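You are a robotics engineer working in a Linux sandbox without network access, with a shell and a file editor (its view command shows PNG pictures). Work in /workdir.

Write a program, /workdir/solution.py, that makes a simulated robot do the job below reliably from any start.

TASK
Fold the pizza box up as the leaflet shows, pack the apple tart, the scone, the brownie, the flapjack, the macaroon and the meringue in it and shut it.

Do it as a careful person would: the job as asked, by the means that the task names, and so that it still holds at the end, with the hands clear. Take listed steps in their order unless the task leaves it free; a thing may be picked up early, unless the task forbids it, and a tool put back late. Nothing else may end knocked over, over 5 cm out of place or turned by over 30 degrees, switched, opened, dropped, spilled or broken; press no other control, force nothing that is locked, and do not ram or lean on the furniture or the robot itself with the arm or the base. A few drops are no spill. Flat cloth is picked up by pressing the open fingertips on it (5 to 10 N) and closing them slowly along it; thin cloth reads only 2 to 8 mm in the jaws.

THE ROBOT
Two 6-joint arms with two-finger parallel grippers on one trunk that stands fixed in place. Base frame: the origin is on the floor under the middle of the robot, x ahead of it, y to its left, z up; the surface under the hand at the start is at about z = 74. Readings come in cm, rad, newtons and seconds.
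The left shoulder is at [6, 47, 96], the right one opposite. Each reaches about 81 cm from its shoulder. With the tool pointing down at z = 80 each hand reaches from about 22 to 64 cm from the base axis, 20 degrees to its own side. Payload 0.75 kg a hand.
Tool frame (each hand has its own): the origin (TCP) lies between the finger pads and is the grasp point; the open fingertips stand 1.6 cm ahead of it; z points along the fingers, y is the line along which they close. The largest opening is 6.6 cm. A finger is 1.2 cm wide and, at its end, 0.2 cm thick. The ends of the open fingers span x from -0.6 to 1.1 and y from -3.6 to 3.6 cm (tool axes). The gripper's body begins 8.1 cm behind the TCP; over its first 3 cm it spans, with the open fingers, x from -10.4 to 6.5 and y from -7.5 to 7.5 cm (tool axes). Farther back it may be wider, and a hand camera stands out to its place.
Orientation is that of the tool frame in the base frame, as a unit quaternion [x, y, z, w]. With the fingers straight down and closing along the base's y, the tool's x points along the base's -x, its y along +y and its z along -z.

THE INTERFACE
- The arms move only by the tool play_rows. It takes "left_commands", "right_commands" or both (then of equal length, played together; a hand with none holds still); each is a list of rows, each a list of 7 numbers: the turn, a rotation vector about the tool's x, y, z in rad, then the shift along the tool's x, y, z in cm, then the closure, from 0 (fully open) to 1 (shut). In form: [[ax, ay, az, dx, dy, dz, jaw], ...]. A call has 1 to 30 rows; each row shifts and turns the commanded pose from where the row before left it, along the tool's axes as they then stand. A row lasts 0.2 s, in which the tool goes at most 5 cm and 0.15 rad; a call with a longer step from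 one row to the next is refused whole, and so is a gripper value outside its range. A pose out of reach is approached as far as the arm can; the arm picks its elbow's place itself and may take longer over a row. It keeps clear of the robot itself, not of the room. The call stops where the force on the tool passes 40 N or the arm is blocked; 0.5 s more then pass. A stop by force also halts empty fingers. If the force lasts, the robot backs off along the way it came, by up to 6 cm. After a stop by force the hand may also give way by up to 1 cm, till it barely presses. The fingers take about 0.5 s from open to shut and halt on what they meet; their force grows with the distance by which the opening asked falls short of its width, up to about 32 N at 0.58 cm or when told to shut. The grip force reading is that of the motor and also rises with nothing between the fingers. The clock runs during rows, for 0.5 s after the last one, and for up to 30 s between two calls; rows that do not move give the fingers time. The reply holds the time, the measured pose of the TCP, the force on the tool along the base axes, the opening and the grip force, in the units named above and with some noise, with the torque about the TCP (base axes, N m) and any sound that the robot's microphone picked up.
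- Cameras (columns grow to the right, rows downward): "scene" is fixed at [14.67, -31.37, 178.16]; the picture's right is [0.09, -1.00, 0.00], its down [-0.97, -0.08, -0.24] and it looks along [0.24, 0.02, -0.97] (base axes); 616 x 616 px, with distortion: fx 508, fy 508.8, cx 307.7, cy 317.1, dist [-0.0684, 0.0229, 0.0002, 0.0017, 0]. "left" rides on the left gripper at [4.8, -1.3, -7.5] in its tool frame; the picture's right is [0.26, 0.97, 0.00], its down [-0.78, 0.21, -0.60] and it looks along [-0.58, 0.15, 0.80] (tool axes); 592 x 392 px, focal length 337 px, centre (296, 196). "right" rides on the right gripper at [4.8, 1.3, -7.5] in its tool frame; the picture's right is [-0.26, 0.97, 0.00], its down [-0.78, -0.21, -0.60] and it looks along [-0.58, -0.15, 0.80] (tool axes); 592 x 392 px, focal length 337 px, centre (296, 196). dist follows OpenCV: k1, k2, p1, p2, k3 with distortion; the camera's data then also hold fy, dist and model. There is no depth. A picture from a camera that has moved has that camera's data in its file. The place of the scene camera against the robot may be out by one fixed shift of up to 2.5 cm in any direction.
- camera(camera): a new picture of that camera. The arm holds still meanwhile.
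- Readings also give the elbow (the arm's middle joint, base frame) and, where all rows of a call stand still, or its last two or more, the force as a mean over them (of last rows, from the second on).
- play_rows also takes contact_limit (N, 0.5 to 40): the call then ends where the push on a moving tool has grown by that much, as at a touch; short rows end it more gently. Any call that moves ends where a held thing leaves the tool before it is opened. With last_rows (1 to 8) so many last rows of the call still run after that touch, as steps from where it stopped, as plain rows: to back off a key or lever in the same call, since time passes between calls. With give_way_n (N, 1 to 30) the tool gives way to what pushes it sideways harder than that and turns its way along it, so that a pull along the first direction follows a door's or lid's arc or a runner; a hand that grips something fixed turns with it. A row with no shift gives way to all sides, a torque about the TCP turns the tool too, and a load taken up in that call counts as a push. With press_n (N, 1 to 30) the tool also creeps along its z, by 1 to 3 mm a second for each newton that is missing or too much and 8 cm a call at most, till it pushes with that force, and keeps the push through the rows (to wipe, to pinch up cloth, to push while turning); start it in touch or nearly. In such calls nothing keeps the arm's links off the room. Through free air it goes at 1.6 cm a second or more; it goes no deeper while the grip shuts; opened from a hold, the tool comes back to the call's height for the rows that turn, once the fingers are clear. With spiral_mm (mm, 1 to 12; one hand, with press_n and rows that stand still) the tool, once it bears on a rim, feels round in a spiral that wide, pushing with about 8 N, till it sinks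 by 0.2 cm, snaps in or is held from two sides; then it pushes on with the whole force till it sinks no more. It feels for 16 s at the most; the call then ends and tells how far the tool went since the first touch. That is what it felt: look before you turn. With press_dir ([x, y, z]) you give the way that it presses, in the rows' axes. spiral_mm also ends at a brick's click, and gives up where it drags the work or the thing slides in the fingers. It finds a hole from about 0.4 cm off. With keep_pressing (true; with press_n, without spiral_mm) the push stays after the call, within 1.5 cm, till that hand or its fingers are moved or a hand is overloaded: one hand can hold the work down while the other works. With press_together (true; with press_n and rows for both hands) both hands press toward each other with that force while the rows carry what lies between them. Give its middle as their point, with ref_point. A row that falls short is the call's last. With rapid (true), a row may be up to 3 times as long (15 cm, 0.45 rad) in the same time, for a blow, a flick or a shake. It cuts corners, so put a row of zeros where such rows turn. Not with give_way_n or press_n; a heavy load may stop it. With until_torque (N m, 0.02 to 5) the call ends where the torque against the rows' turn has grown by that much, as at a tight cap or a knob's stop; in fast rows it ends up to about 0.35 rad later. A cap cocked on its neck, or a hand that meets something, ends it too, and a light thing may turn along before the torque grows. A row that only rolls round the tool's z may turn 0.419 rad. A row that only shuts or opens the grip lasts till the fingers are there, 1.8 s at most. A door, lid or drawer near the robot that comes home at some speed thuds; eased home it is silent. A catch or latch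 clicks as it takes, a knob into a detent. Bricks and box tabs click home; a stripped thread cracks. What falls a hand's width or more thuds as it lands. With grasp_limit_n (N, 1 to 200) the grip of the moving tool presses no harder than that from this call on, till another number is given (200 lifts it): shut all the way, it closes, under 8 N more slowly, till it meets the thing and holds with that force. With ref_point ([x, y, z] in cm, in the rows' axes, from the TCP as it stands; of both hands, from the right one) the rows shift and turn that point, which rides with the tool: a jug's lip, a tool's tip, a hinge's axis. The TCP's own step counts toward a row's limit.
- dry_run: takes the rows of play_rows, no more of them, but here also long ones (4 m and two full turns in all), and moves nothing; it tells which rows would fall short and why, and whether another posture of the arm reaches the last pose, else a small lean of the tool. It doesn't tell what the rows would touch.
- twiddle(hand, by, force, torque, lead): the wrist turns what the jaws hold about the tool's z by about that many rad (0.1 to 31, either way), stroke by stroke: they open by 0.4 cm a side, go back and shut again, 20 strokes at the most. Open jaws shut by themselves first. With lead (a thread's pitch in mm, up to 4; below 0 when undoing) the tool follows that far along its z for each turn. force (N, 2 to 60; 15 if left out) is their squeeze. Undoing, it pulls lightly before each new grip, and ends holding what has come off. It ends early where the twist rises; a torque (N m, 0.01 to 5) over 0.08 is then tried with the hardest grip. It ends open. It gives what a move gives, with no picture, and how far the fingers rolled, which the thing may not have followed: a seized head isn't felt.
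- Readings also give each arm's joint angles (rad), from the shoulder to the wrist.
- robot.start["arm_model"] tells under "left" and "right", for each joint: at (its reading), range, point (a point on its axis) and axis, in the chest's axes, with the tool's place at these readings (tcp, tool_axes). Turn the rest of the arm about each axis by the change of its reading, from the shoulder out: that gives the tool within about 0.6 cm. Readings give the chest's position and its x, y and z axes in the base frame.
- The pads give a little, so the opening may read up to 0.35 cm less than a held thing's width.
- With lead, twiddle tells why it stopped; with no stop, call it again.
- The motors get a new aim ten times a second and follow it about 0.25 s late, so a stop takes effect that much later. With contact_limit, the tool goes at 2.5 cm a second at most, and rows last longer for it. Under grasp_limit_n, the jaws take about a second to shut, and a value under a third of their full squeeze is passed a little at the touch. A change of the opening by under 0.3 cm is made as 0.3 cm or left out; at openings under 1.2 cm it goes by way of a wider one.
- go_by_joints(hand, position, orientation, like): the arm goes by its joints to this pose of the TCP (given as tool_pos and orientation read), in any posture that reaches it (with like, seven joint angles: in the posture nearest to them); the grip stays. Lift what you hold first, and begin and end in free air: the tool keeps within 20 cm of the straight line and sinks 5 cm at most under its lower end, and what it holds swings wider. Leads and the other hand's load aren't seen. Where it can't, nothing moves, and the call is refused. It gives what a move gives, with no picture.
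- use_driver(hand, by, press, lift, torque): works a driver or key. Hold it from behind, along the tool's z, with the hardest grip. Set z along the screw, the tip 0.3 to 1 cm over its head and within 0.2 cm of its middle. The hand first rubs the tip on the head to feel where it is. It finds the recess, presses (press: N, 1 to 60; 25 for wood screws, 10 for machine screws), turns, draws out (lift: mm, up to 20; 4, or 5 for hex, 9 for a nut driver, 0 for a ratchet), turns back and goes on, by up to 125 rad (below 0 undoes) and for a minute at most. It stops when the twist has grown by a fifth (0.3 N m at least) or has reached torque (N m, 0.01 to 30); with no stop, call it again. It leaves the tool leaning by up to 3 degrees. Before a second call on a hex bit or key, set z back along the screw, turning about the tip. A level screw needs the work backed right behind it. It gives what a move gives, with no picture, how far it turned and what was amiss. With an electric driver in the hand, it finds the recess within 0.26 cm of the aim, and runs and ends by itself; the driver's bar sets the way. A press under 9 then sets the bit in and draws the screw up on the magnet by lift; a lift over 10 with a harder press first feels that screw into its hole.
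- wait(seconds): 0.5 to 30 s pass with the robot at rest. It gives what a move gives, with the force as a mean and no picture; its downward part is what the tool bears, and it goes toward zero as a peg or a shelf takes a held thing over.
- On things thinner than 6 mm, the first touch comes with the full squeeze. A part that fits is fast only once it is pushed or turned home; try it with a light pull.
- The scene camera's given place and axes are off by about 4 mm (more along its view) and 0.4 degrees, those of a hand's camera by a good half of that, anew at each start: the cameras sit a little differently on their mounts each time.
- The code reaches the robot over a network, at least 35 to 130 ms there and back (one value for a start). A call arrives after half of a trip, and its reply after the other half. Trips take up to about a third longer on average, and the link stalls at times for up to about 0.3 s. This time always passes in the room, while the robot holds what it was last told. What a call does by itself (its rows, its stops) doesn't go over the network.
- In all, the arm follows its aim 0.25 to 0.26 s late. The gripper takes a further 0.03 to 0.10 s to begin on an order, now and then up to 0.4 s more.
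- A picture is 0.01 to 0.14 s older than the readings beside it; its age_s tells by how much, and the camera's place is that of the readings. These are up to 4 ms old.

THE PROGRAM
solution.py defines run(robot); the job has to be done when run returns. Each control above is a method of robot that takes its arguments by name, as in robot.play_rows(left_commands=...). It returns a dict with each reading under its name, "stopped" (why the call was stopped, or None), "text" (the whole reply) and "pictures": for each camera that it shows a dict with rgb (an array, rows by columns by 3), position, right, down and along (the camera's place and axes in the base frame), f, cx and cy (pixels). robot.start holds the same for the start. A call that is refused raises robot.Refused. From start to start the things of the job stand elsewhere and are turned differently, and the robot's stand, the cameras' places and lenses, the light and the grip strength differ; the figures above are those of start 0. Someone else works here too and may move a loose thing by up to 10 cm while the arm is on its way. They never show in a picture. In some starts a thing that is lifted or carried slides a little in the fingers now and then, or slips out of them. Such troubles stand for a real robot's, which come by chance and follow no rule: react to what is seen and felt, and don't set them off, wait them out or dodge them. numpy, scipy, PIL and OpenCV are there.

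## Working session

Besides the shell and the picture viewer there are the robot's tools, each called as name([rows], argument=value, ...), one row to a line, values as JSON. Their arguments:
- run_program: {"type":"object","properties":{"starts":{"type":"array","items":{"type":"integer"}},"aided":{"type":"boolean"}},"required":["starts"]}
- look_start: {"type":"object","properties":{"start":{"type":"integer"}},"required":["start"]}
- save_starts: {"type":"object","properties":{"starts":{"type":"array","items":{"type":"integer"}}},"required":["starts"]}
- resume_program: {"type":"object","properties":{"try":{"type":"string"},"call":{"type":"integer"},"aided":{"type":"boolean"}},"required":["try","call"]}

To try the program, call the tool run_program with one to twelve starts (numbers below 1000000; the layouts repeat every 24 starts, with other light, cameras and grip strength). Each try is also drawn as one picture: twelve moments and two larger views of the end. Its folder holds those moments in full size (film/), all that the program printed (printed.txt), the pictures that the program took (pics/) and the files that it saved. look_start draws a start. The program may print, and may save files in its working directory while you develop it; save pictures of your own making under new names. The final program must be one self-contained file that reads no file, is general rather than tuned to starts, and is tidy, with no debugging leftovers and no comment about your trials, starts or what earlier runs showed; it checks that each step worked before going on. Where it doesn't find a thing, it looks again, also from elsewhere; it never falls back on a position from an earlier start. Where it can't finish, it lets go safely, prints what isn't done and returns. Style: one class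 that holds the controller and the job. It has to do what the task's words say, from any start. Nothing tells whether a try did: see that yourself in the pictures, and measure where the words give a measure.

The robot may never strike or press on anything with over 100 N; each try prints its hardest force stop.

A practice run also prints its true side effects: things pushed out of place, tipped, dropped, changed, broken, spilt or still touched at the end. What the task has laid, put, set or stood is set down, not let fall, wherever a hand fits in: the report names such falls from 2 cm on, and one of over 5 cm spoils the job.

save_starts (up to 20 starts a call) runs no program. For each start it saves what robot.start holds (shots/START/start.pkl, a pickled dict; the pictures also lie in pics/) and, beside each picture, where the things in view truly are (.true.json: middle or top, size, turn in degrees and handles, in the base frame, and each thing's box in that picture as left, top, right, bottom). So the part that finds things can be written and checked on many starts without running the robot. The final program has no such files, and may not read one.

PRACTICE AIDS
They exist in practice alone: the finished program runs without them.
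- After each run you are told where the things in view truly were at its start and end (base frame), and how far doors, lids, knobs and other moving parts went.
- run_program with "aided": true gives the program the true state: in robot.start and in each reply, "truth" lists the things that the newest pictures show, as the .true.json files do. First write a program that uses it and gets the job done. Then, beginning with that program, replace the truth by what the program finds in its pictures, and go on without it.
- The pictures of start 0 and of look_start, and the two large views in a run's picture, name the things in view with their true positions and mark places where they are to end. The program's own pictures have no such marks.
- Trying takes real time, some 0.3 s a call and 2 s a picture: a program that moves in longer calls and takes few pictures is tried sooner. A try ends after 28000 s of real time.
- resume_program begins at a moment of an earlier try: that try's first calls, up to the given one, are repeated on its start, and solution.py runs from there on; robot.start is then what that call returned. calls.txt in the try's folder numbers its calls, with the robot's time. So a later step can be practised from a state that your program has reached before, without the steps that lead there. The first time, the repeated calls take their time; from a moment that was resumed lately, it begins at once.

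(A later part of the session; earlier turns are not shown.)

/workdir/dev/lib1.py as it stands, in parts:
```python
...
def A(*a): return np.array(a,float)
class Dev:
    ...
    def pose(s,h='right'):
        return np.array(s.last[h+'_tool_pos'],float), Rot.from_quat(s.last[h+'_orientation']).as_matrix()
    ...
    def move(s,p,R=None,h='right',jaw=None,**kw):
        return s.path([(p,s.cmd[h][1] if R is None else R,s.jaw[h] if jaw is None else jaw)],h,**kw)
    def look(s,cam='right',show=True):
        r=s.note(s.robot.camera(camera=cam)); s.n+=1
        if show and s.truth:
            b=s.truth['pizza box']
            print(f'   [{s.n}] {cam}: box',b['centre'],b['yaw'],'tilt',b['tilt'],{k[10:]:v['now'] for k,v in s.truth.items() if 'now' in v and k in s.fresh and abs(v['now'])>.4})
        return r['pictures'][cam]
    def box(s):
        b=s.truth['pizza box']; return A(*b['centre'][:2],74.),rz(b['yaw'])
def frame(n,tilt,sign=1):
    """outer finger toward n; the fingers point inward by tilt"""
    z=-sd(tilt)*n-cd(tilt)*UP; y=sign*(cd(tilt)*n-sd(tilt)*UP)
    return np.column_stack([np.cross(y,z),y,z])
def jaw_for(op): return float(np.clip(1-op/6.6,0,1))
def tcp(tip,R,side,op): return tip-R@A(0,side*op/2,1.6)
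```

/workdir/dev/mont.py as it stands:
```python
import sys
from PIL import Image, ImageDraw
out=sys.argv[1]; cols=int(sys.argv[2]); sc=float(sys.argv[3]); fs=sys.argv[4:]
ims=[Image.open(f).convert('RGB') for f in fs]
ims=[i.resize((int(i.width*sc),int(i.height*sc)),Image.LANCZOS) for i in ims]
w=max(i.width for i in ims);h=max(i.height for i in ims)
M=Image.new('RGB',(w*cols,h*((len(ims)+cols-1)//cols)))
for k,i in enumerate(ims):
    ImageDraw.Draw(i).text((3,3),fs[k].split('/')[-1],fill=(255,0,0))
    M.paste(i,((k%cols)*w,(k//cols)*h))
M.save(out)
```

run_program(starts=[9], aided=true)

```text
start 9: the program ran to its end; ended at 30 s after 33 calls; force stops 0; side effects: none; picture: runs/005_start9/film.png
truly, at the start (base frame, cm): pizza box middle [51.5, -33.4, 74.1], turned 176.0 degrees; apple tart middle [40.4, 6.2, 74.9], turned -104.0 degrees; pizza box inside top [51.5, -33.5, 74.3], turned 176.0 degrees; scone middle [38.5, -1.5, 75.2], turned -29.0 degrees; brownie middle [49.2, 6.7, 75.0], turned -88.0 degrees; flapjack middle [49.5, 0.7, 74.9], turned -17.0 degrees; macaroon middle [58.0, 3.3, 75.2], turned -73.0 degrees; meringue middle [53.5, -8.6, 75.2], turned -98.0 degrees; folded green t-shirt middle [45.6, 86.1, 77.0], turned -89.0 degrees; folded blue t-shirt middle [46.1, 86.6, 75.0], turned -91.0 degrees; pizza box right front ear middle [40.2, -19.8, 74.1], turned to -0.0 degrees (shut 90.0, open 0.0); pizza box right side middle [39.4, -32.6, 74.1], turned to 0.0 degrees (shut 90.0, open 0.0); pizza box wall top middle [52.6, -17.9, 74.1], turned to -0.0 degrees (shut 90.0, open 0.0); pizza box inner wall middle [52.7, -15.1, 74.1], turned to 0.0 degrees (shut 90.0, open 0.0); pizza box front wall middle [52.4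, -20.7, 74.1], turned to -0.0 degrees (shut 90.0, open 0.0); pizza box right back ear middle [38.6, -45.2, 74.1], turned to 0.0 degrees (shut 90.0, open 0.0)
truly, at the end (base frame, cm): pizza box middle [52.5, -33.5, 74.2], turned 175.0 degrees; apple tart middle [40.4, 6.2, 74.9], turned -104.0 degrees; pizza box inside top [52.5, -33.6, 74.3], turned 175.0 degrees; scone middle [38.5, -1.5, 75.2], turned -29.0 degrees; brownie middle [49.2, 6.7, 75.0], turned -88.0 degrees; flapjack middle [49.5, 0.7, 74.9], turned -17.0 degrees; macaroon middle [58.0, 3.3, 75.2], turned -73.0 degrees; meringue middle [53.5, -8.6, 75.2], turned -98.0 degrees; pizza box right side middle [40.4, -32.4, 74.1], turned to -0.0 degrees (shut 90.0, open 0.0); pizza box right back ear middle [39.3, -44.9, 74.2], turned to 0.0 degrees (shut 90.0, open 0.0); pizza box right front ear middle [41.6, -19.7, 74.2], turned to 0.0 degrees (shut 90.0, open 0.0); pizza box back wall middle [51.4, -46.1, 74.2], turned to -0.0 degrees (shut 90.0, open 0.0); pizza box front wall middle [53.7, -20.8, 74.2], turned to 0.0 degrees (shut 90.0, open 0.0); pizza box wall top middle [53.9, -18.0, 74.2], turned to -0.0 degrees (shut 90.0, open 0.0); folded green t-shirt middle [45.6, 86.1, 77.0], turned -89.0 degrees; pizza box inner wall middle [54.2, -15.2, 74.2], turned to -0.0 degrees (shut 90.0, open 0.0)
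truly, parts that move: pizza box right front ear turns from 90 (shut) to 0 (open) degrees: -0 at the start, -0 to -0 on the way, 0 at the end; pizza box right side turns from 90 (shut) to 0 (open) degrees: 0 at the start, 0 to 0 on the way, -0 at the end; pizza box wall top turns from 90 (shut) to 0 (open) degrees: -0 at the start, -0 to -0 on the way, -0 at the end; pizza box inner wall turns from 90 (shut) to 0 (open) degrees: 0 at the start, 0 to 0 on the way, -0 at the end; pizza box front wall turns from 90 (shut) to 0 (open) degrees: -0 at the start, -0 to -0 on the way, 0 at the end; pizza box right back ear turns from 90 (shut) to 0 (open) degrees: 0 at the start, 0 to 0 on the way, 0 at the end; pizza box back wall turns from 90 (shut) to 0 (open) degrees: -0 at the start, -0 to -0 on the way, -0 at the end; pizza box left side turns from 90 (shut) to 0 (open) degrees: 0 at the start, 0 to 0 on the way, -0 at the end
se now lies on the row's line, as far along as the tool got 
tip [15.81 -0.36  0.04]
   [5] right: box [51.5, -33.4, 74.1] 176.0 tilt 0 {}
[6] cmd [ 37.85 -32.45  76.88] err [0.08 0.27 0.02] rot [ 0.21 -0.01  0.06] F [2.9, 2.5, 0.9] op 6.55 0.0  
[7] cmd [ 38.85 -32.52  76.78] err [-0.49 -0.16  0.13] rot [-0.38  0.34  0.51] F [-5.7, -1.6, 6.7] op 6.61 0.0  
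   [8] right: box [51.5, -33.4, 74.1] 176.0 tilt 0 {}
[9] cmd [ 39.54 -32.56  76.78] err [-0.49 -0.13  0.18] rot [-0.34  0.34  0.35] F [-2.7, -2.5, 2.3] op 6.61 0.1  
   [10] right: box [51.7, -33.4, 74.2] 176.0 tilt 0 {}
[11] cmd [ 40.24 -32.61  76.78] err [-0.44 -0.05  0.15] rot [-0.34  0.34  0.35] F [-2.8, -1.3, 1.7] op 6.61 0.2  
   [12] right: box [52.5, -33.5, 74.2] 175.0 tilt 0 {}
[13] cmd [ 40.44 -32.63  77.38] err [-0.65 -0.1  -0.47] rot [-0.44  0.93  0.49] F [0.1, -0.3, -2.1] op 6.58 0.1  
   [14] right: box [52.5, -33.5, 74.2] 175.0 tilt 0 {}
[15] cmd [ 40.64 -32.64  77.88] err [-0.76 -0.25 -0.59] rot [-0.78  1.26  0.58] F [-1.0, -0.6, -2.3] op 6.61 0.0  
   [16] right: box [52.5, -33.5, 74.2] 175.0 tilt 0 {}
[17] cmd [ 41.24 -32.68  78.38] err [-0.8  -0.19 -0.66] rot [-0.83  1.36  0.49] F [-0.3, -0.5, -2.6] op 6.61 0.1  
   [18] right: box [52.5, -33.5, 74.2] 175.0 tilt 0 {}
[19] cmd [ 42.04 -32.74  78.88] err [-0.76 -0.19 -0.74] rot [-0.78  1.26  0.58] F [0.0, -1.0, -1.7] op 6.61 0.2  
   [20] right: box [52.5, -33.5, 74.2] 175.0 tilt 0 {}
[21] cmd [ 42.84 -32.79  79.38] err [-0.8  -0.27 -0.8 ] rot [-0.82  1.34  0.4 ] F [-0.9, 0.9, -1.6] op 6.61 0.1  
   [22] right: box [52.5, -33.5, 74.2] 175.0 tilt 0 {}
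[23] cmd [ 43.83 -32.86  79.88] err [-0.8  -0.09 -0.68] rot [-0.74  1.26  0.42] F [-1.2, -0.2, -3.0] op 6.61 0.0  
   [24] right: box [52.5, -33.5, 74.2] 175.0 tilt 0 {}
[25] cmd [ 44.83 -32.93  80.38] err [-0.65 -0.14 -0.5 ] rot [-0.67  1.02  0.44] F [-2.3, -1.5, -1.0] op 6.61 0.0  
   [26] right: box [52.5, -33.5, 74.2] 175.0 tilt 0 {}
[27] cmd [ 45.83 -33.    80.38] err [-0.49  0.12  0.02] rot [-0.18  0.34  0.39] F [-2.5, -1.4, 1.1] op 6.61 0.0  
   [28] right: box [52.5, -33.5, 74.2] 175.0 tilt 0 {}
   [29] scene: box [52.5, -33.5, 74.2] 175.0 tilt 0 {}
[30] cmd [ 37.85 -32.45  81.84] err [-0.07 -0.09 -0.18] rot [-0.36  0.6   0.1 ] F [3.1, 1.3, -2.0] op 6.61 0.1  
   [31] right: box [52.5, -33.5, 74.2] 175.0 tilt 0 {}
[32] cmd [ 37.85 -32.45  91.84] err [-0.52 -0.27 -0.57] rot [-0.86  0.93  0.15] F [-0.6, -0.1, -1.2] op 6.61 0.0  
   [33] right: box [52.5, -33.5, 74.2] 175.0 tilt 0 {}
```

```bash
cd /workdir; head -8 runs/005_start9/printed.txt | cut -c1-500; P=runs/005_start9/pics; python3 dev/mont.py tmp/a.png 3 1 $(ls $P/*right.png | sed -n '3,8p')
```

```text
[1] cmd [ 38.83 -32.51  89.6 ] err [0.21 0.35 0.51] rot [ 0.64 -0.35 -0.3 ] F [-0.5, 0.5, 1.5] op 6.61 0.0  
[2] cmd [ 37.85 -32.45  78.84] err [0.42 0.36 0.67] rot [ 0.86 -0.37 -0.7 ] F [0.2, -0.5, 1.7] op 6.61 0.1  
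   [3] right: box [51.5, -33.4, 74.1] 176.0 tilt 0 {}
[4] cmd [ 37.85 -32.45  75.34] err [0.2  0.31 1.55] rot [ 0.68 -0.28 -0.25] F [2.9, -0.4, 2.4] op 6.52 0.0 STOP stopped in row 10 (right hand): the force on the tool changed by as much as was asked; the commanded pose now lies on the row's line, as far along as the tool got 
tip [15.81 -0.36  0.04]
   [5] right: box [51.5, -33.4, 74.1] 176.0 tilt 0 {}
[6] cmd [ 37.85 -32.45  76.88] err [0.08 0.27 0.02] rot [ 0.21 -0.01  0.06] F [2.9, 2.5, 0.9] op 6.55 0.0  
[7] cmd [ 38.85 -32.52  76.78] err [-0.49 -0.16  0.13] rot [-0.38  0.34  0.51] F [-5.7, -1.6, 6.7] op 6.61 0.0  
```

View /workdir/tmp/a.png

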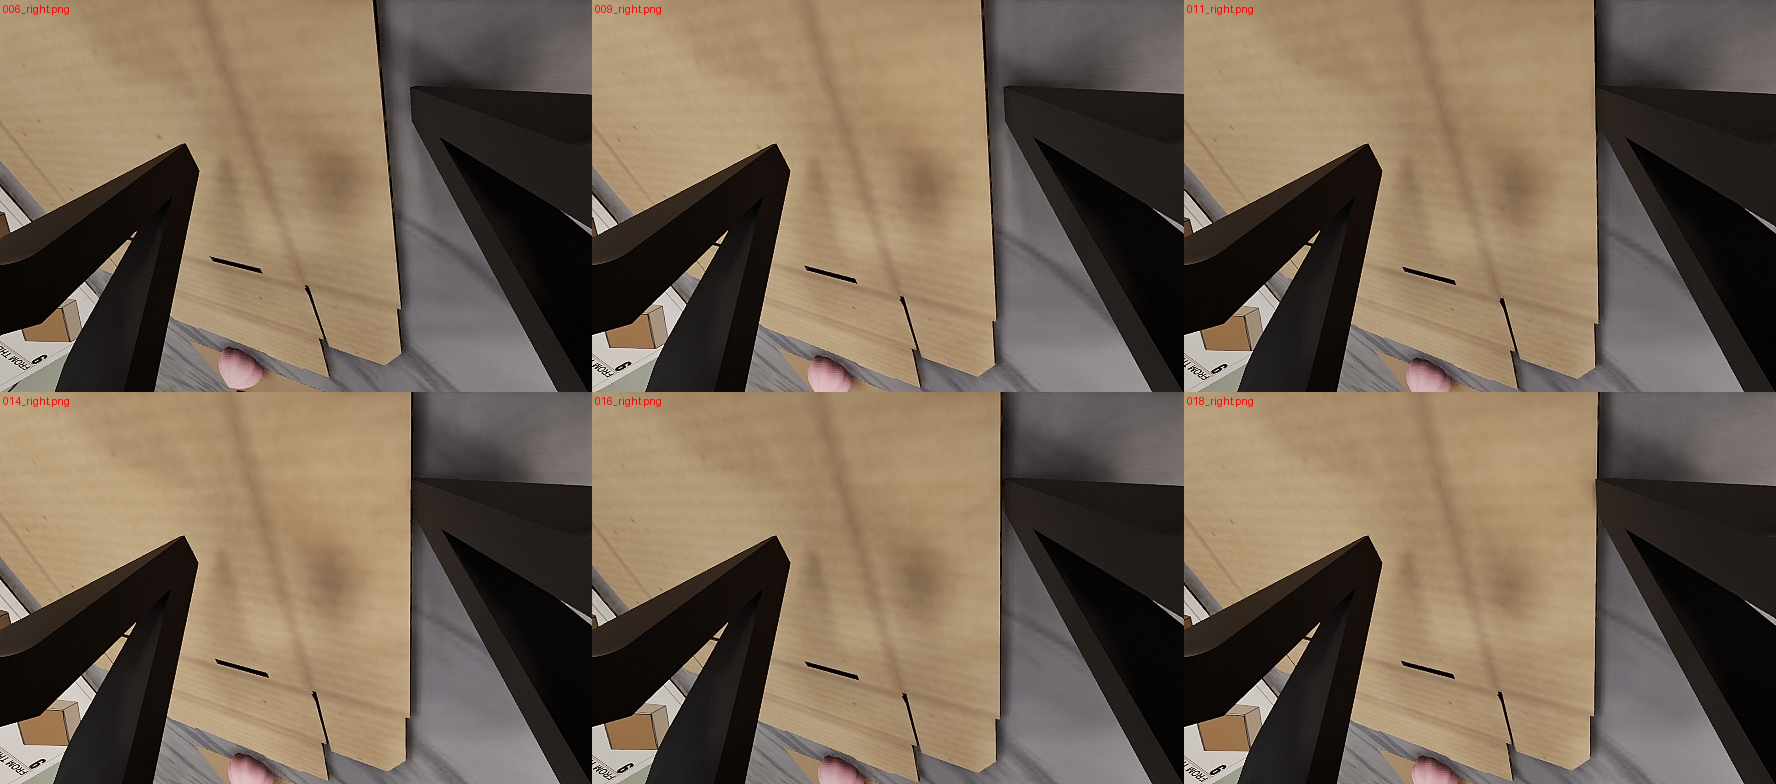

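```bash
cd /workdir; cat dev/lib1.py dev/kin.py > solution.py; cat >> solution.py <<'EOF'
def run(robot):
    d=Dev(robot)
    c,B=d.box(); n=B[:,0]
    sign=1
    R=frame(n,3,sign)
    P=lambda x,z,y=0: c+B@A(x,y,z)
    def tips():
        q,Q=d.pose(); o=d.last['right_opening']
        print('      tips',B.T@(q+Q@A(0,-sign*o/2,1.6)-c),B.T@(q+Q@A(0,sign*o/2,1.6)-c),d.last['right_moment'])
    d.move(tcp(P(8.8,14),R,-sign,6.6),R)
    d.move(tcp(P(8.8,2),R,-sign,6.6),R)
    d.move(tcp(P(8.8,-2),R,-sign,6.6),R,step=.5); tips(); d.look()
    d.move(tcp(P(8.8,-2),R,-sign,5.8),R,jaw=jaw_for(5.8),step=.5); tips(); d.look()
    d.move(tcp(P(8.8,-2),R,-sign,5.8),R,jaw=1,grasp_limit_n=4); tips(); d.look()
    for t in (-3,-9,-15,-22,-30,-40):
        R=frame(n,t,sign)
        d.move(tcp(P(8.8,-2),R,-sign,5.7),R,turn=.04); tips(); d.look()
    d.look('scene')
    d.move(tcp(P(8.8,1),R,-sign,6.6),R,jaw=0); tips(); d.look()
    d.move(tcp(P(8.8,15),R,-sign,6.6),R,jaw=0); tips(); d.look()
EOF
```

```text
(no output)
```

run_program(starts=[9], aided=true)

```text
start 9: the program ran to its end; ended at 23 s after 25 calls; force stops 4, the hardest at 56 N; side effects: none; picture: runs/006_start9/film.png
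truly, at the start (base frame, cm): pizza box middle [51.5, -33.4, 74.1], turned 176.0 degrees; apple tart middle [40.4, 6.2, 74.9], turned -104.0 degrees; pizza box inside top [51.5, -33.5, 74.3], turned 176.0 degrees; scone middle [38.5, -1.5, 75.2], turned -29.0 degrees; brownie middle [49.2, 6.7, 75.0], turned -88.0 degrees; flapjack middle [49.5, 0.7, 74.9], turned -17.0 degrees; macaroon middle [58.0, 3.3, 75.2], turned -73.0 degrees; meringue middle [53.5, -8.6, 75.2], turned -98.0 degrees; folded green t-shirt middle [45.6, 86.1, 77.0], turned -89.0 degrees; folded blue t-shirt middle [46.1, 86.6, 75.0], turned -91.0 degrees; pizza box right front ear middle [40.2, -19.8, 74.1], turned to -0.0 degrees (shut 90.0, open 0.0); pizza box right side middle [39.4, -32.6, 74.1], turned to 0.0 degrees (shut 90.0, open 0.0); pizza box wall top middle [52.6, -17.9, 74.1], turned to -0.0 degrees (shut 90.0, open 0.0); pizza box inner wall middle [52.7, -15.1, 74.1], turned to 0.0 degrees (shut 90.0, open 0.0); pizza box front wall middle [52.4, -20.7, 74.1], turned to -0.0 degrees (shut 90.0, open 0.0); pizza box right back ear middle [38.6, -45.2, 74.1], turned to 0.0 degrees (shut 90.0, open 0.0)
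truly, at the end (base frame, cm): pizza box middle [52.0, -33.5, 74.2], turned 177.0 degrees; apple tart middle [40.4, 6.2, 74.9], turned -104.0 degrees; scone middle [38.5, -1.5, 75.2], turned -29.0 degrees; brownie middle [49.2, 6.7, 75.0], turned -88.0 degrees; flapjack middle [49.5, 0.7, 74.9], turned -17.0 degrees; macaroon middle [58.0, 3.3, 75.2], turned -73.0 degrees; meringue middle [53.5, -8.6, 75.2], turned -98.0 degrees; pizza box right side middle [39.9, -32.8, 74.2], turned to 0.2 degrees (shut 90.0, open 0.0); pizza box right back ear middle [39.1, -45.4, 74.2], turned to 0.1 degrees (shut 90.0, open 0.0); pizza box right front ear middle [40.7, -20.1, 74.2], turned to 0.5 degrees (shut 90.0, open 0.0); pizza box back wall middle [51.3, -46.2, 74.1], turned to -0.0 degrees (shut 90.0, open 0.0); pizza box front wall middle [52.8, -20.9, 74.2], turned to 0.4 degrees (shut 90.0, open 0.0); pizza box wall top middle [53.0, -18.0, 74.2], turned to 0.0 degrees (shut 90.0, open 0.0); pizza box inner wall middle [53.1, -15.3, 74.2], turned to -0.0 degrees (shut 90.0, open 0.0); folded green t-shirt middle [45.6, 86.1, 77.0], turned -89.0 degrees; pizza box left side middle [64.2, -34.3, 74.2], turned to 0.0 degrees (shut 90.0, open 0.0)
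truly, parts that move: pizza box right front ear turns from 90 (shut) to 0 (open) degrees: -0 at the start, -0 to 0.5 on the way, 0.5 at the end; pizza box right side turns from 90 (shut) to 0 (open) degrees: 0 at the start, 0 to 1.6 on the way, 0.2 at the end; pizza box wall top turns from 90 (shut) to 0 (open) degrees: -0 at the start, -0 to -0 on the way, 0 at the end; pizza box inner wall turns from 90 (shut) to 0 (open) degrees: 0 at the start, 0 to 0 on the way, -0 at the end; pizza box front wall turns from 90 (shut) to 0 (open) degrees: -0 at the start, -0 to 0.4 on the way, 0.4 at the end; pizza box right back ear turns from 90 (shut) to 0 (open) degrees: 0 at the start, 0 to 0.1 on the way, 0.1 at the end; pizza box back wall turns from 90 (shut) to 0 (open) degrees: -0 at the start, -0 to -0 on the way, -0 at the end; pizza box left side turns from 90 (shut) to 0 (open) degrees: 0 at the start, 0 to 0 on the way, 0 at the end
ped in row 1 (right hand): the force on the tool passed its limit at 51 N (the readings are from after the stop); the commanded pose is now the measured one 
      tips [ 8.94 -0.71  0.38] [14.98 -0.57  0.02] [-0.03, 0.31, 0.03]
   [8] right: box [51.5, -33.4, 74.2] 176.0 tilt 0 {}
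[9] cmd [ 39.97 -32.59  73.75] err [-0.04  0.7   2.22] rot [ 0.47 -2.69  0.66] F [0.4, 0.4, 7.5] op 5.21 2.7 STOP stopped in row 3 (right hand): the force on the tool passed its limit at 47 N (the readings are from after the stop); the commanded pose is now the measured one 
      tips [ 9.05 -0.75  0.35] [14.26 -0.69  0.39] [-0.06, -0.05, -0.17]
   [10] right: box [51.9, -33.4, 74.1] 176.0 tilt 0 {'right side': 1.6}
[11] cmd [ 40.16 -32.61  74.03] err [0.91 0.72 2.03] rot [ 1.05 -2.96  1.14] F [-8.4, -2.4, 34.1] op 3.33 0.0  
      tips [ 9.03 -0.85  0.29] [12.34 -0.77  0.65] [-0.16, -0.54, 0.01]
   [12] right: box [51.9, -33.4, 74.1] 176.0 tilt 0 {'right side': 1.3}
[13] cmd [ 40.39 -32.62  74.28] err [1.49 0.63 1.74] rot [ 1.42 -4.01  0.93] F [6.0, 2.1, 19.2] op 1.29 2.5  
      tips [ 9.37 -0.79  0.33] [10.64 -0.76  0.57] [-0.12, -0.3, 0.1]
   [14] right: box [51.6, -33.4, 74.1] 176.0 tilt 0 {'right side': 1.3}
[15] cmd [ 40.68 -32.64  74.55] err [1.   0.47 1.23] rot [ 1.01 -3.06  0.81] F [4.2, 1.6, 17.6] op 0.0 10.0  
      tips [10.4  -0.57  0.27] [10.4  -0.57  0.27] [-0.04, -0.12, 0.07]
   [16] right: box [51.0, -33.5, 74.2] 177.0 tilt 0 {}
[17] cmd [ 41.06 -32.67  74.81] err [0.65 0.43 0.86] rot [ 0.75 -2.09  0.5 ] F [3.0, 0.9, 12.7] op 0.0 9.5  
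      tips [10.6  -0.49  0.26] [10.6  -0.49  0.26] [-0.04, -0.04, 0.0]
   [18] right: box [50.8, -33.5, 74.1] 177.0 tilt 0 {}
[19] cmd [ 41.57 -32.71  75.06] err [0.   0.29 0.46] rot [ 0.21 -0.91  0.63] F [-1.5, -0.2, 6.2] op 0.0 9.5  
      tips [10.98 -0.28  0.28] [10.98 -0.28  0.28] [-0.01, -0.08, -0.05]
   [20] right: box [50.6, -33.6, 74.1] 177.0 tilt 0 {}
   [21] scene: box [50.6, -33.6, 74.1] 177.0 tilt 0 {}
[22] cmd [ 41.23 -32.68  78.35] err [-0.33  0.22 -0.57] rot [0.17 0.63 0.84] F [4.8, 2.2, -1.7] op 6.58 0.0  
      tips [ 9.19 -0.23  0.42] [14.18 -0.14  4.71] [0.04, -0.04, 0.03]
   [23] right: box [52.0, -33.5, 74.1] 177.0 tilt 0 {'right front ear': 0.5}
[24] cmd [ 41.23 -32.68  92.35] err [-0.4  -0.08 -1.03] rot [-0.58  1.27  0.86] F [-0.4, -0.9, -3.0] op 6.61 0.1  
      tips [ 9.26  0.12 13.94] [14.23  0.15 18.3 ] [-0.03, -0.07, -0.02]
   [25] right: box [52.0, -33.5, 74.2] 177.0 tilt 0 {'right front ear': 0.5}
```

```bash
cd /workdir; R=$(ls -d runs/* | tail -1); cat $R/printed.txt | cut -c1-300 | head -16; P=$R/pics; python3 dev/mont.py tmp/a.png 4 0.75 $(ls $P/*right.png | sed -n '2,13p')
```

```text
[1] cmd [ 39.35 -32.55  89.43] err [0.15 0.43 0.44] rot [ 0.59 -0.26 -0.28] F [-0.4, 0.6, 1.5] op 6.61 0.0  
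[2] cmd [ 39.35 -32.55  77.43] err [0.19 0.56 0.74] rot [ 0.65 -0.51  0.05] F [0.5, -0.4, 1.8] op 6.61 0.1  
[3] cmd [ 39.35 -32.55  73.43] err [0.16 0.52 2.4 ] rot [ 0.64 -0.67  0.37] F [-1.6, -0.9, 2.9] op 6.61 0.1 STOP stopped in row 8 (right hand): the force on the tool passed its limit at 52 N (the readings are from after the stop); the commanded pose is now the measured one 
      tips [ 8.66 -0.57  0.44] [15.25 -0.53  0.02] [0.1, 0.07, -0.01]
   [4] right: box [51.5, -33.4, 74.1] 176.0 tilt 0 {}
[5] cmd [ 39.75 -32.58  73.45] err [-0.29  0.61  2.36] rot [ 0.47 -0.34  1.17] F [0.0, -0.6, 5.1] op 6.33 0.9 STOP stopped in row 5 (right hand): the force on the tool passed its limit at 56 N (the readings are from after the stop); the commanded pose is now the measured one 
      tips [ 8.86 -0.67  0.4 ] [15.18 -0.54  0.03] [-0.07, 0.3, 0.06]
   [6] right: box [51.5, -33.4, 74.1] 176.0 tilt 0 {}
[7] cmd [ 39.75 -32.58  73.45] err [-0.23  0.64  2.35] rot [ 0.54 -0.42  1.34] F [-0.2, 0.0, 3.5] op 6.05 0.4 STOP stopped in row 1 (right hand): the force on the tool passed its limit at 51 N (the readings are from after the stop); the commanded pose is now the measured one 
      tips [ 8.94 -0.71  0.38] [14.98 -0.57  0.02] [-0.03, 0.31, 0.03]
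   [8] right: box [51.5, -33.4, 74.2] 176.0 tilt 0 {}
[9] cmd [ 39.97 -32.59  73.75] err [-0.04  0.7   2.22] rot [ 0.47 -2.69  0.66] F [0.4, 0.4, 7.5] op 5.21 2.7 STOP stopped in row 3 (right hand): the force on the tool passed its limit at 47 N (the readings are from after the stop); the commanded pose is now the measured one 
      tips [ 9.05 -0.75  0.35] [14.26 -0.69  0.39] [-0.06, -0.05, -0.17]
   [10] right: box [51.9, -33.4, 74.1] 176.0 tilt 0 {'right side': 1.6}
[11] cmd [ 40.16 -32.61  74.03] err [0.91 0.72 2.03] rot [ 1.05 -2.96  1.14] F [-8.4, -2.4, 34.1] op 3.33 0.0  
      tips [ 9.03 -0.85  0.29] [12.34 -0.77  0.65] [-0.16, -0.54, 0.01]
```

View /workdir/tmp/a.png

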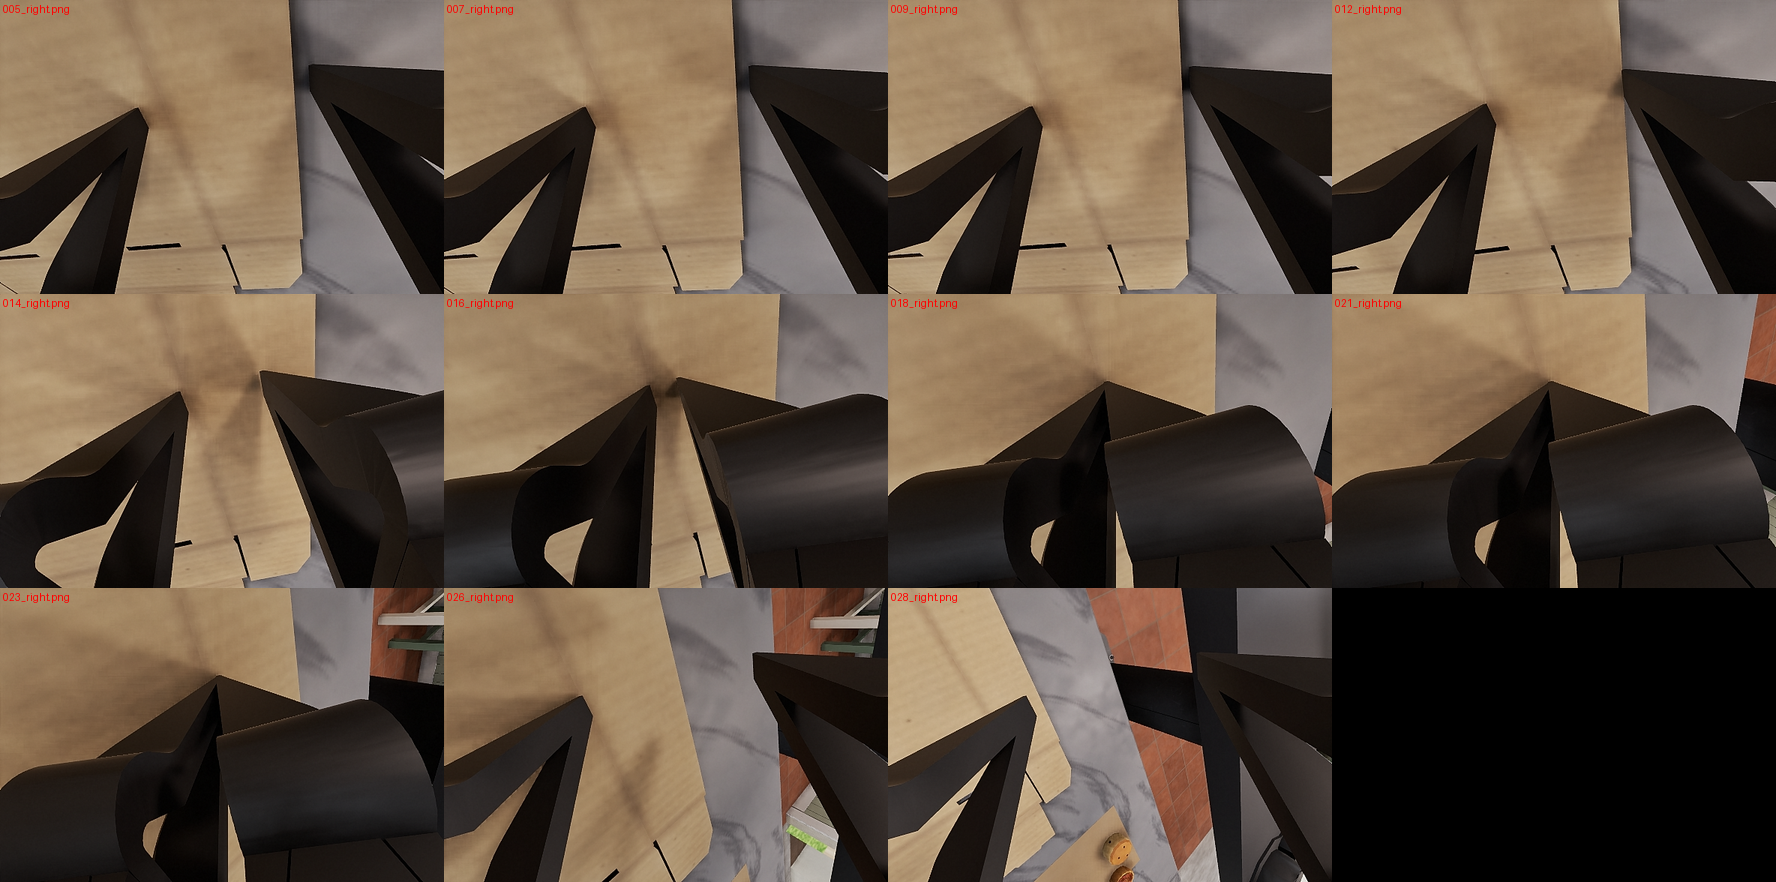

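```bash
cd /workdir; cat dev/lib1.py dev/kin.py > solution.py; cat >> solution.py <<'EOF'
def run(robot):
    d=Dev(robot)
    c,B=d.box(); n=B[:,0]
    sign=1
    R=frame(n,4,sign)
    P=lambda x,z,y=0: c+B@A(x,y,z)
    def tips():
        q,Q=d.pose(); o=d.last['right_opening']
        print('      tips',B.T@(q+Q@A(0,-sign*o/2,1.6)-c),B.T@(q+Q@A(0,sign*o/2,1.6)-c),d.last['right_moment'])
    d.move(tcp(P(8.6,14),R,-sign,6.6),R)
    d.move(tcp(P(8.6,1),R,-sign,6.6),R)
    d.move(tcp(P(8.6,-.5),R,-sign,6.6),R,step=.3); tips(); d.look()
    d.move(tcp(P(8.6,-.5),R,-sign,5.8),R,jaw=jaw_for(5.8),step=.2); tips(); d.look()
    d.move(tcp(P(8.6,-.5),R,-sign,5.6),R,jaw=jaw_for(5.4),step=.2); tips(); d.look()
    for t in (1,-2,-5,-9,-15,-22,-30):
        R=frame(n,t,sign)
        d.move(tcp(P(8.6,-.5),R,-sign,5.6),R,turn=.03); tips(); d.look()
    d.look('scene')
    d.move(tcp(P(8.6,1),R,-sign,6.6),R,jaw=0); tips(); d.look()
    d.move(tcp(P(8.6,15),R,-sign,6.6),R,jaw=0); tips(); d.look()
EOF
```

```text
(no output)
```

run_program(starts=[9], aided=true)

```text
start 9: the program ran to its end; ended at 22 s after 27 calls; force stops 0; side effects: none; picture: runs/007_start9/film.png
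truly, at the start (base frame, cm): pizza box middle [51.5, -33.4, 74.1], turned 176.0 degrees; apple tart middle [40.4, 6.2, 74.9], turned -104.0 degrees; pizza box inside top [51.5, -33.5, 74.3], turned 176.0 degrees; scone middle [38.5, -1.5, 75.2], turned -29.0 degrees; brownie middle [49.2, 6.7, 75.0], turned -88.0 degrees; flapjack middle [49.5, 0.7, 74.9], turned -17.0 degrees; macaroon middle [58.0, 3.3, 75.2], turned -73.0 degrees; meringue middle [53.5, -8.6, 75.2], turned -98.0 degrees; folded green t-shirt middle [45.6, 86.1, 77.0], turned -89.0 degrees; folded blue t-shirt middle [46.1, 86.6, 75.0], turned -91.0 degrees; pizza box right front ear middle [40.2, -19.8, 74.1], turned to -0.0 degrees (shut 90.0, open 0.0); pizza box right side middle [39.4, -32.6, 74.1], turned to 0.0 degrees (shut 90.0, open 0.0); pizza box wall top middle [52.6, -17.9, 74.1], turned to -0.0 degrees (shut 90.0, open 0.0); pizza box inner wall middle [52.7, -15.1, 74.1], turned to 0.0 degrees (shut 90.0, open 0.0); pizza box front wall middle [52.4, -20.7, 74.1], turned to -0.0 degrees (shut 90.0, open 0.0); pizza box right back ear middle [38.6, -45.2, 74.1], turned to 0.0 degrees (shut 90.0, open 0.0)
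truly, at the end (base frame, cm): pizza box middle [51.9, -33.4, 74.1], turned 176.0 degrees; apple tart middle [40.4, 6.2, 74.9], turned -104.0 degrees; scone middle [38.5, -1.5, 75.2], turned -29.0 degrees; brownie middle [49.2, 6.7, 75.0], turned -88.0 degrees; flapjack middle [49.5, 0.7, 74.9], turned -17.0 degrees; macaroon middle [58.0, 3.3, 75.2], turned -73.0 degrees; meringue middle [53.5, -8.6, 75.2], turned -98.0 degrees; pizza box right side middle [39.8, -32.5, 74.2], turned to 1.2 degrees (shut 90.0, open 0.0); pizza box right back ear middle [38.9, -45.1, 74.2], turned to 0.0 degrees (shut 90.0, open 0.0); pizza box right front ear middle [40.7, -19.8, 74.2], turned to 0.0 degrees (shut 90.0, open 0.0); pizza box front wall middle [52.8, -20.8, 74.2], turned to 0.0 degrees (shut 90.0, open 0.0); pizza box back wall middle [51.0, -46.0, 74.2], turned to 0.0 degrees (shut 90.0, open 0.0); pizza box wall top middle [53.0, -17.9, 74.2], turned to 0.0 degrees (shut 90.0, open 0.0); pizza box inner wall middle [53.3, -15.1, 74.2], turned to -0.0 degrees (shut 90.0, open 0.0); folded green t-shirt middle [45.6, 86.1, 77.0], turned -89.0 degrees; pizza box left side middle [64.1, -34.3, 74.2], turned to 0.0 degrees (shut 90.0, open 0.0)
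truly, parts that move: pizza box right front ear turns from 90 (shut) to 0 (open) degrees: -0 at the start, -0 to -0 on the way, 0 at the end; pizza box right side turns from 90 (shut) to 0 (open) degrees: 0 at the start, 0 to 1.2 on the way, 1.2 at the end; pizza box wall top turns from 90 (shut) to 0 (open) degrees: -0 at the start, -0 to -0 on the way, 0 at the end; pizza box inner wall turns from 90 (shut) to 0 (open) degrees: 0 at the start, 0 to 0 on the way, -0 at the end; pizza box front wall turns from 90 (shut) to 0 (open) degrees: -0 at the start, -0 to -0 on the way, 0 at the end; pizza box right back ear turns from 90 (shut) to 0 (open) degrees: 0 at the start, 0 to 0 on the way, 0 at the end; pizza box back wall turns from 90 (shut) to 0 (open) degrees: -0 at the start, -0 to -0 on the way, 0 at the end; pizza box left side turns from 90 (shut) to 0 (open) degrees: 0 at the start, 0 to 0 on the way, 0 at the end
-0.55  0.35] [14.86 -0.48  0.01] [0.06, 0.96, 0.08]
   [8] right: box [51.5, -33.4, 74.1] 176.0 tilt 0 {}
[9] cmd [ 40.1  -32.6   75.05] err [-0.31  0.62  0.82] rot [ 0.66 -0.48  0.28] F [-12.2, -3.6, 23.0] op 5.26 0.1  
      tips [ 9.11 -0.63  0.34] [14.37 -0.61  0.2 ] [-0.12, -0.56, -0.09]
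   [10] right: box [51.8, -33.4, 74.1] 176.0 tilt 0 {'right side': 1.0}
[11] cmd [ 40.19 -32.61  75.2 ] err [-0.25  0.69  0.79] rot [ 0.97 -0.49  0.17] F [-10.7, -2.3, 20.9] op 5.21 0.0  
      tips [ 9.08 -0.71  0.32] [14.28 -0.69  0.46] [-0.11, -0.52, -0.04]
   [12] right: box [51.8, -33.4, 74.1] 176.0 tilt 0 {'right side': 1.2}
[13] cmd [ 40.28 -32.62  75.34] err [-0.28  0.72  0.78] rot [ 0.63 -0.64  0.24] F [-8.1, -2.0, 16.0] op 5.24 0.0  
      tips [ 9.09 -0.73  0.32] [14.31 -0.7   0.73] [-0.1, -0.39, -0.06]
   [14] right: box [51.8, -33.4, 74.1] 176.0 tilt 0 {'right side': 1.2}
[15] cmd [ 40.41 -32.62  75.52] err [-0.25  0.76  0.78] rot [ 0.51 -0.25  0.3 ] F [-8.6, -1.5, 16.6] op 5.24 0.1  
      tips [ 9.07 -0.78  0.32] [14.25 -0.74  1.12] [-0.11, -0.37, 0.03]
   [16] right: box [51.8, -33.4, 74.1] 176.0 tilt 0 {'right side': 1.2}
[17] cmd [ 40.64 -32.64  75.77] err [-0.21  0.81  0.75] rot [ 0.67 -0.39  0.48] F [-7.5, -1.6, 16.2] op 5.21 0.0  
      tips [ 9.04 -0.84  0.31] [14.08 -0.78  1.63] [-0.09, -0.3, 0.0]
   [18] right: box [51.8, -33.4, 74.1] 176.0 tilt 0 {'right side': 1.2}
[19] cmd [ 40.93 -32.66  76.03] err [-0.21  0.83  0.73] rot [ 0.77 -0.49  0.38] F [-6.2, -0.4, 14.3] op 5.24 0.0  
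      tips [ 9.01 -0.86  0.31] [13.89 -0.8   2.23] [-0.05, -0.31, -0.06]
   [20] right: box [51.8, -33.4, 74.1] 176.0 tilt 0 {'right side': 1.2}
[21] cmd [ 41.3  -32.69  76.29] err [-0.23  0.89  0.74] rot [ 0.99 -0.27  0.54] F [-4.8, 0.6, 12.8] op 5.24 0.0  
      tips [ 9.04 -0.93  0.34] [13.58 -0.84  2.94] [-0.01, -0.25, 0.04]
   [22] right: box [51.8, -33.4, 74.1] 176.0 tilt 0 {'right side': 1.2}
   [23] scene: box [51.8, -33.4, 74.1] 176.0 tilt 0 {'right side': 1.2}
[24] cmd [ 40.87 -32.66  78.04] err [-0.23  0.59 -0.59] rot [0.59 0.65 0.49] F [3.2, 0.9, -1.9] op 6.58 0.1  
      tips [ 8.91 -0.62  0.4 ] [14.57 -0.54  3.75] [0.04, 0.03, -0.03]
   [25] right: box [51.9, -33.4, 74.1] 176.0 tilt 0 {'right side': 1.2}
[26] cmd [ 40.87 -32.66  92.04] err [-0.42  0.3  -0.93] rot [0.15 1.45 0.28] F [-0.3, 0.7, -2.1] op 6.61 0.1  
      tips [ 9.11 -0.28 14.02] [14.75 -0.25 17.47] [0.05, -0.06, -0.04]
   [27] right: box [51.9, -33.4, 74.1] 176.0 tilt 0 {'right side': 1.2}
```

```bash
cd /workdir; R=$(ls -d runs/* | tail -1); cat $R/printed.txt | cut -c1-300 | head -22; P=$R/pics; python3 dev/mont.py tmp/a.png 4 0.75 $(ls $P/*right.png | sed -n '2,13p')
```

```text
[1] cmd [ 39.53 -32.56  89.37] err [0.19 0.35 0.47] rot [ 0.62 -0.4  -0.11] F [-0.4, 0.5, 1.5] op 6.61 0.0  
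[2] cmd [ 39.53 -32.56  76.37] err [0.29 0.47 0.56] rot [ 0.94 -0.41 -0.02] F [0.6, -0.4, 1.9] op 6.61 0.1  
[3] cmd [ 39.53 -32.56  74.87] err [0.33 0.44 0.99] rot [ 0.93 -0.57 -0.02] F [-3.2, -2.5, 20.6] op 6.61 0.1  
      tips [ 8.28 -0.49  0.52] [14.87 -0.5   0.01] [-0.05, 0.93, 0.04]
   [4] right: box [51.5, -33.4, 74.1] 176.0 tilt 0 {}
[5] cmd [ 39.92 -32.59  74.89] err [-0.36  0.51  0.92] rot [ 0.61 -0.07  0.54] F [-12.5, -4.1, 25.5] op 5.94 4.0  
      tips [ 8.93 -0.53  0.42] [14.85 -0.48  0.01] [0.02, 0.86, 0.03]
   [6] right: box [51.5, -33.4, 74.1] 176.0 tilt 0 {}
[7] cmd [ 40.02 -32.6   74.9 ] err [-0.65  0.55  0.88] rot [0.45 0.42 0.69] F [-15.1, -3.5, 29.3] op 5.54 5.9  
      tips [ 9.33 -0.55  0.35] [14.86 -0.48  0.01] [0.06, 0.96, 0.08]
   [8] right: box [51.5, -33.4, 74.1] 176.0 tilt 0 {}
[9] cmd [ 40.1  -32.6   75.05] err [-0.31  0.62  0.82] rot [ 0.66 -0.48  0.28] F [-12.2, -3.6, 23.0] op 5.26 0.1  
      tips [ 9.11 -0.63  0.34] [14.37 -0.61  0.2 ] [-0.12, -0.56, -0.09]
   [10] right: box [51.8, -33.4, 74.1] 176.0 tilt 0 {'right side': 1.0}
[11] cmd [ 40.19 -32.61  75.2 ] err [-0.25  0.69  0.79] rot [ 0.97 -0.49  0.17] F [-10.7, -2.3, 20.9] op 5.21 0.0  
      tips [ 9.08 -0.71  0.32] [14.28 -0.69  0.46] [-0.11, -0.52, -0.04]
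   [12] right: box [51.8, -33.4, 74.1] 176.0 tilt 0 {'right side': 1.2}
[13] cmd [ 40.28 -32.62  75.34] err [-0.28  0.72  0.78] rot [ 0.63 -0.64  0.24] F [-8.1, -2.0, 16.0] op 5.24 0.0  
      tips [ 9.09 -0.73  0.32] [14.31 -0.7   0.73] [-0.1, -0.39, -0.06]
   [14] right: box [51.8, -33.4, 74.1] 176.0 tilt 0 {'right side': 1.2}
[15] cmd [ 40.41 -32.62  75.52] err [-0.25  0.76  0.78] rot [ 0.51 -0.25  0.3 ] F [-8.6, -1.5, 16.6] op 5.24 0.1  
      tips [ 9.07 -0.78  0.32] [14.25 -0.74  1.12] [-0.11, -0.37, 0.03]
```

View /workdir/tmp/a.png

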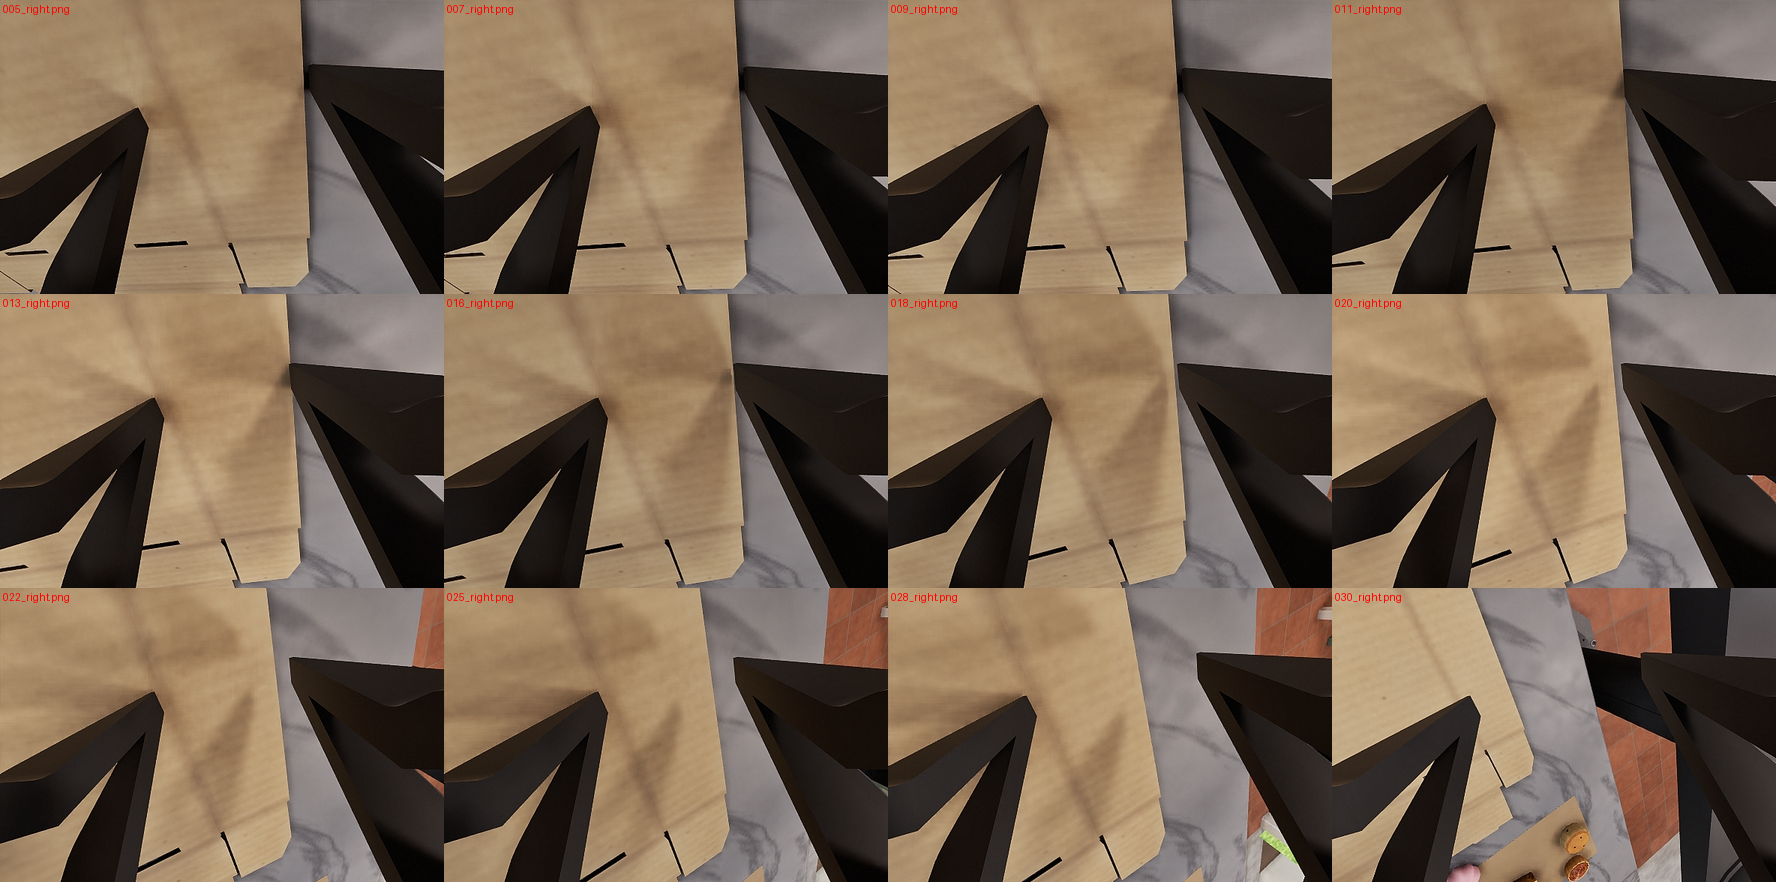

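```bash
cd /workdir; cat dev/lib1.py dev/kin.py > solution.py; cat >> solution.py <<'EOF'
def run(robot):
    d=Dev(robot)
    c,B=d.box(); n=B[:,0]
    sign=1
    R=frame(n,2.2,sign)
    P=lambda x,z,y=0: c+B@A(x,y,z)
    def tips():
        q,Q=d.pose(); o=d.last['right_opening']
        print('      tips',B.T@(q+Q@A(0,-sign*o/2,1.6)-c),B.T@(q+Q@A(0,sign*o/2,1.6)-c),d.last['right_moment'])
    d.move(tcp(P(8.8,14),R,-sign,6.6),R,quiet=True)
    d.move(tcp(P(8.8,1),R,-sign,6.6),R,quiet=True)
    d.move(tcp(P(8.8,-.3),R,-sign,6.6),R,step=.3); tips()
    d.move(tcp(P(8.8,-.3),R,-sign,5.8),R,jaw=jaw_for(5.8),step=.2); tips()
    d.move(tcp(P(8.8,-.3),R,-sign,5.8),R,jaw=jaw_for(5.5),step=.2); tips(); d.look()
    for t in (-1,-5,-9,-15,-25):
        R=frame(n,t,sign)
        d.move(tcp(P(8.8,-.3),R,-sign,5.8),R,turn=.03); tips(); d.look()
    d.move(tcp(P(8.8,1),R,-sign,6.6),R,jaw=0); tips(); d.look()
    d.move(tcp(P(8.8,15),R,-sign,6.6),R,jaw=0); tips(); d.look()
EOF
```

```text
(no output)
```

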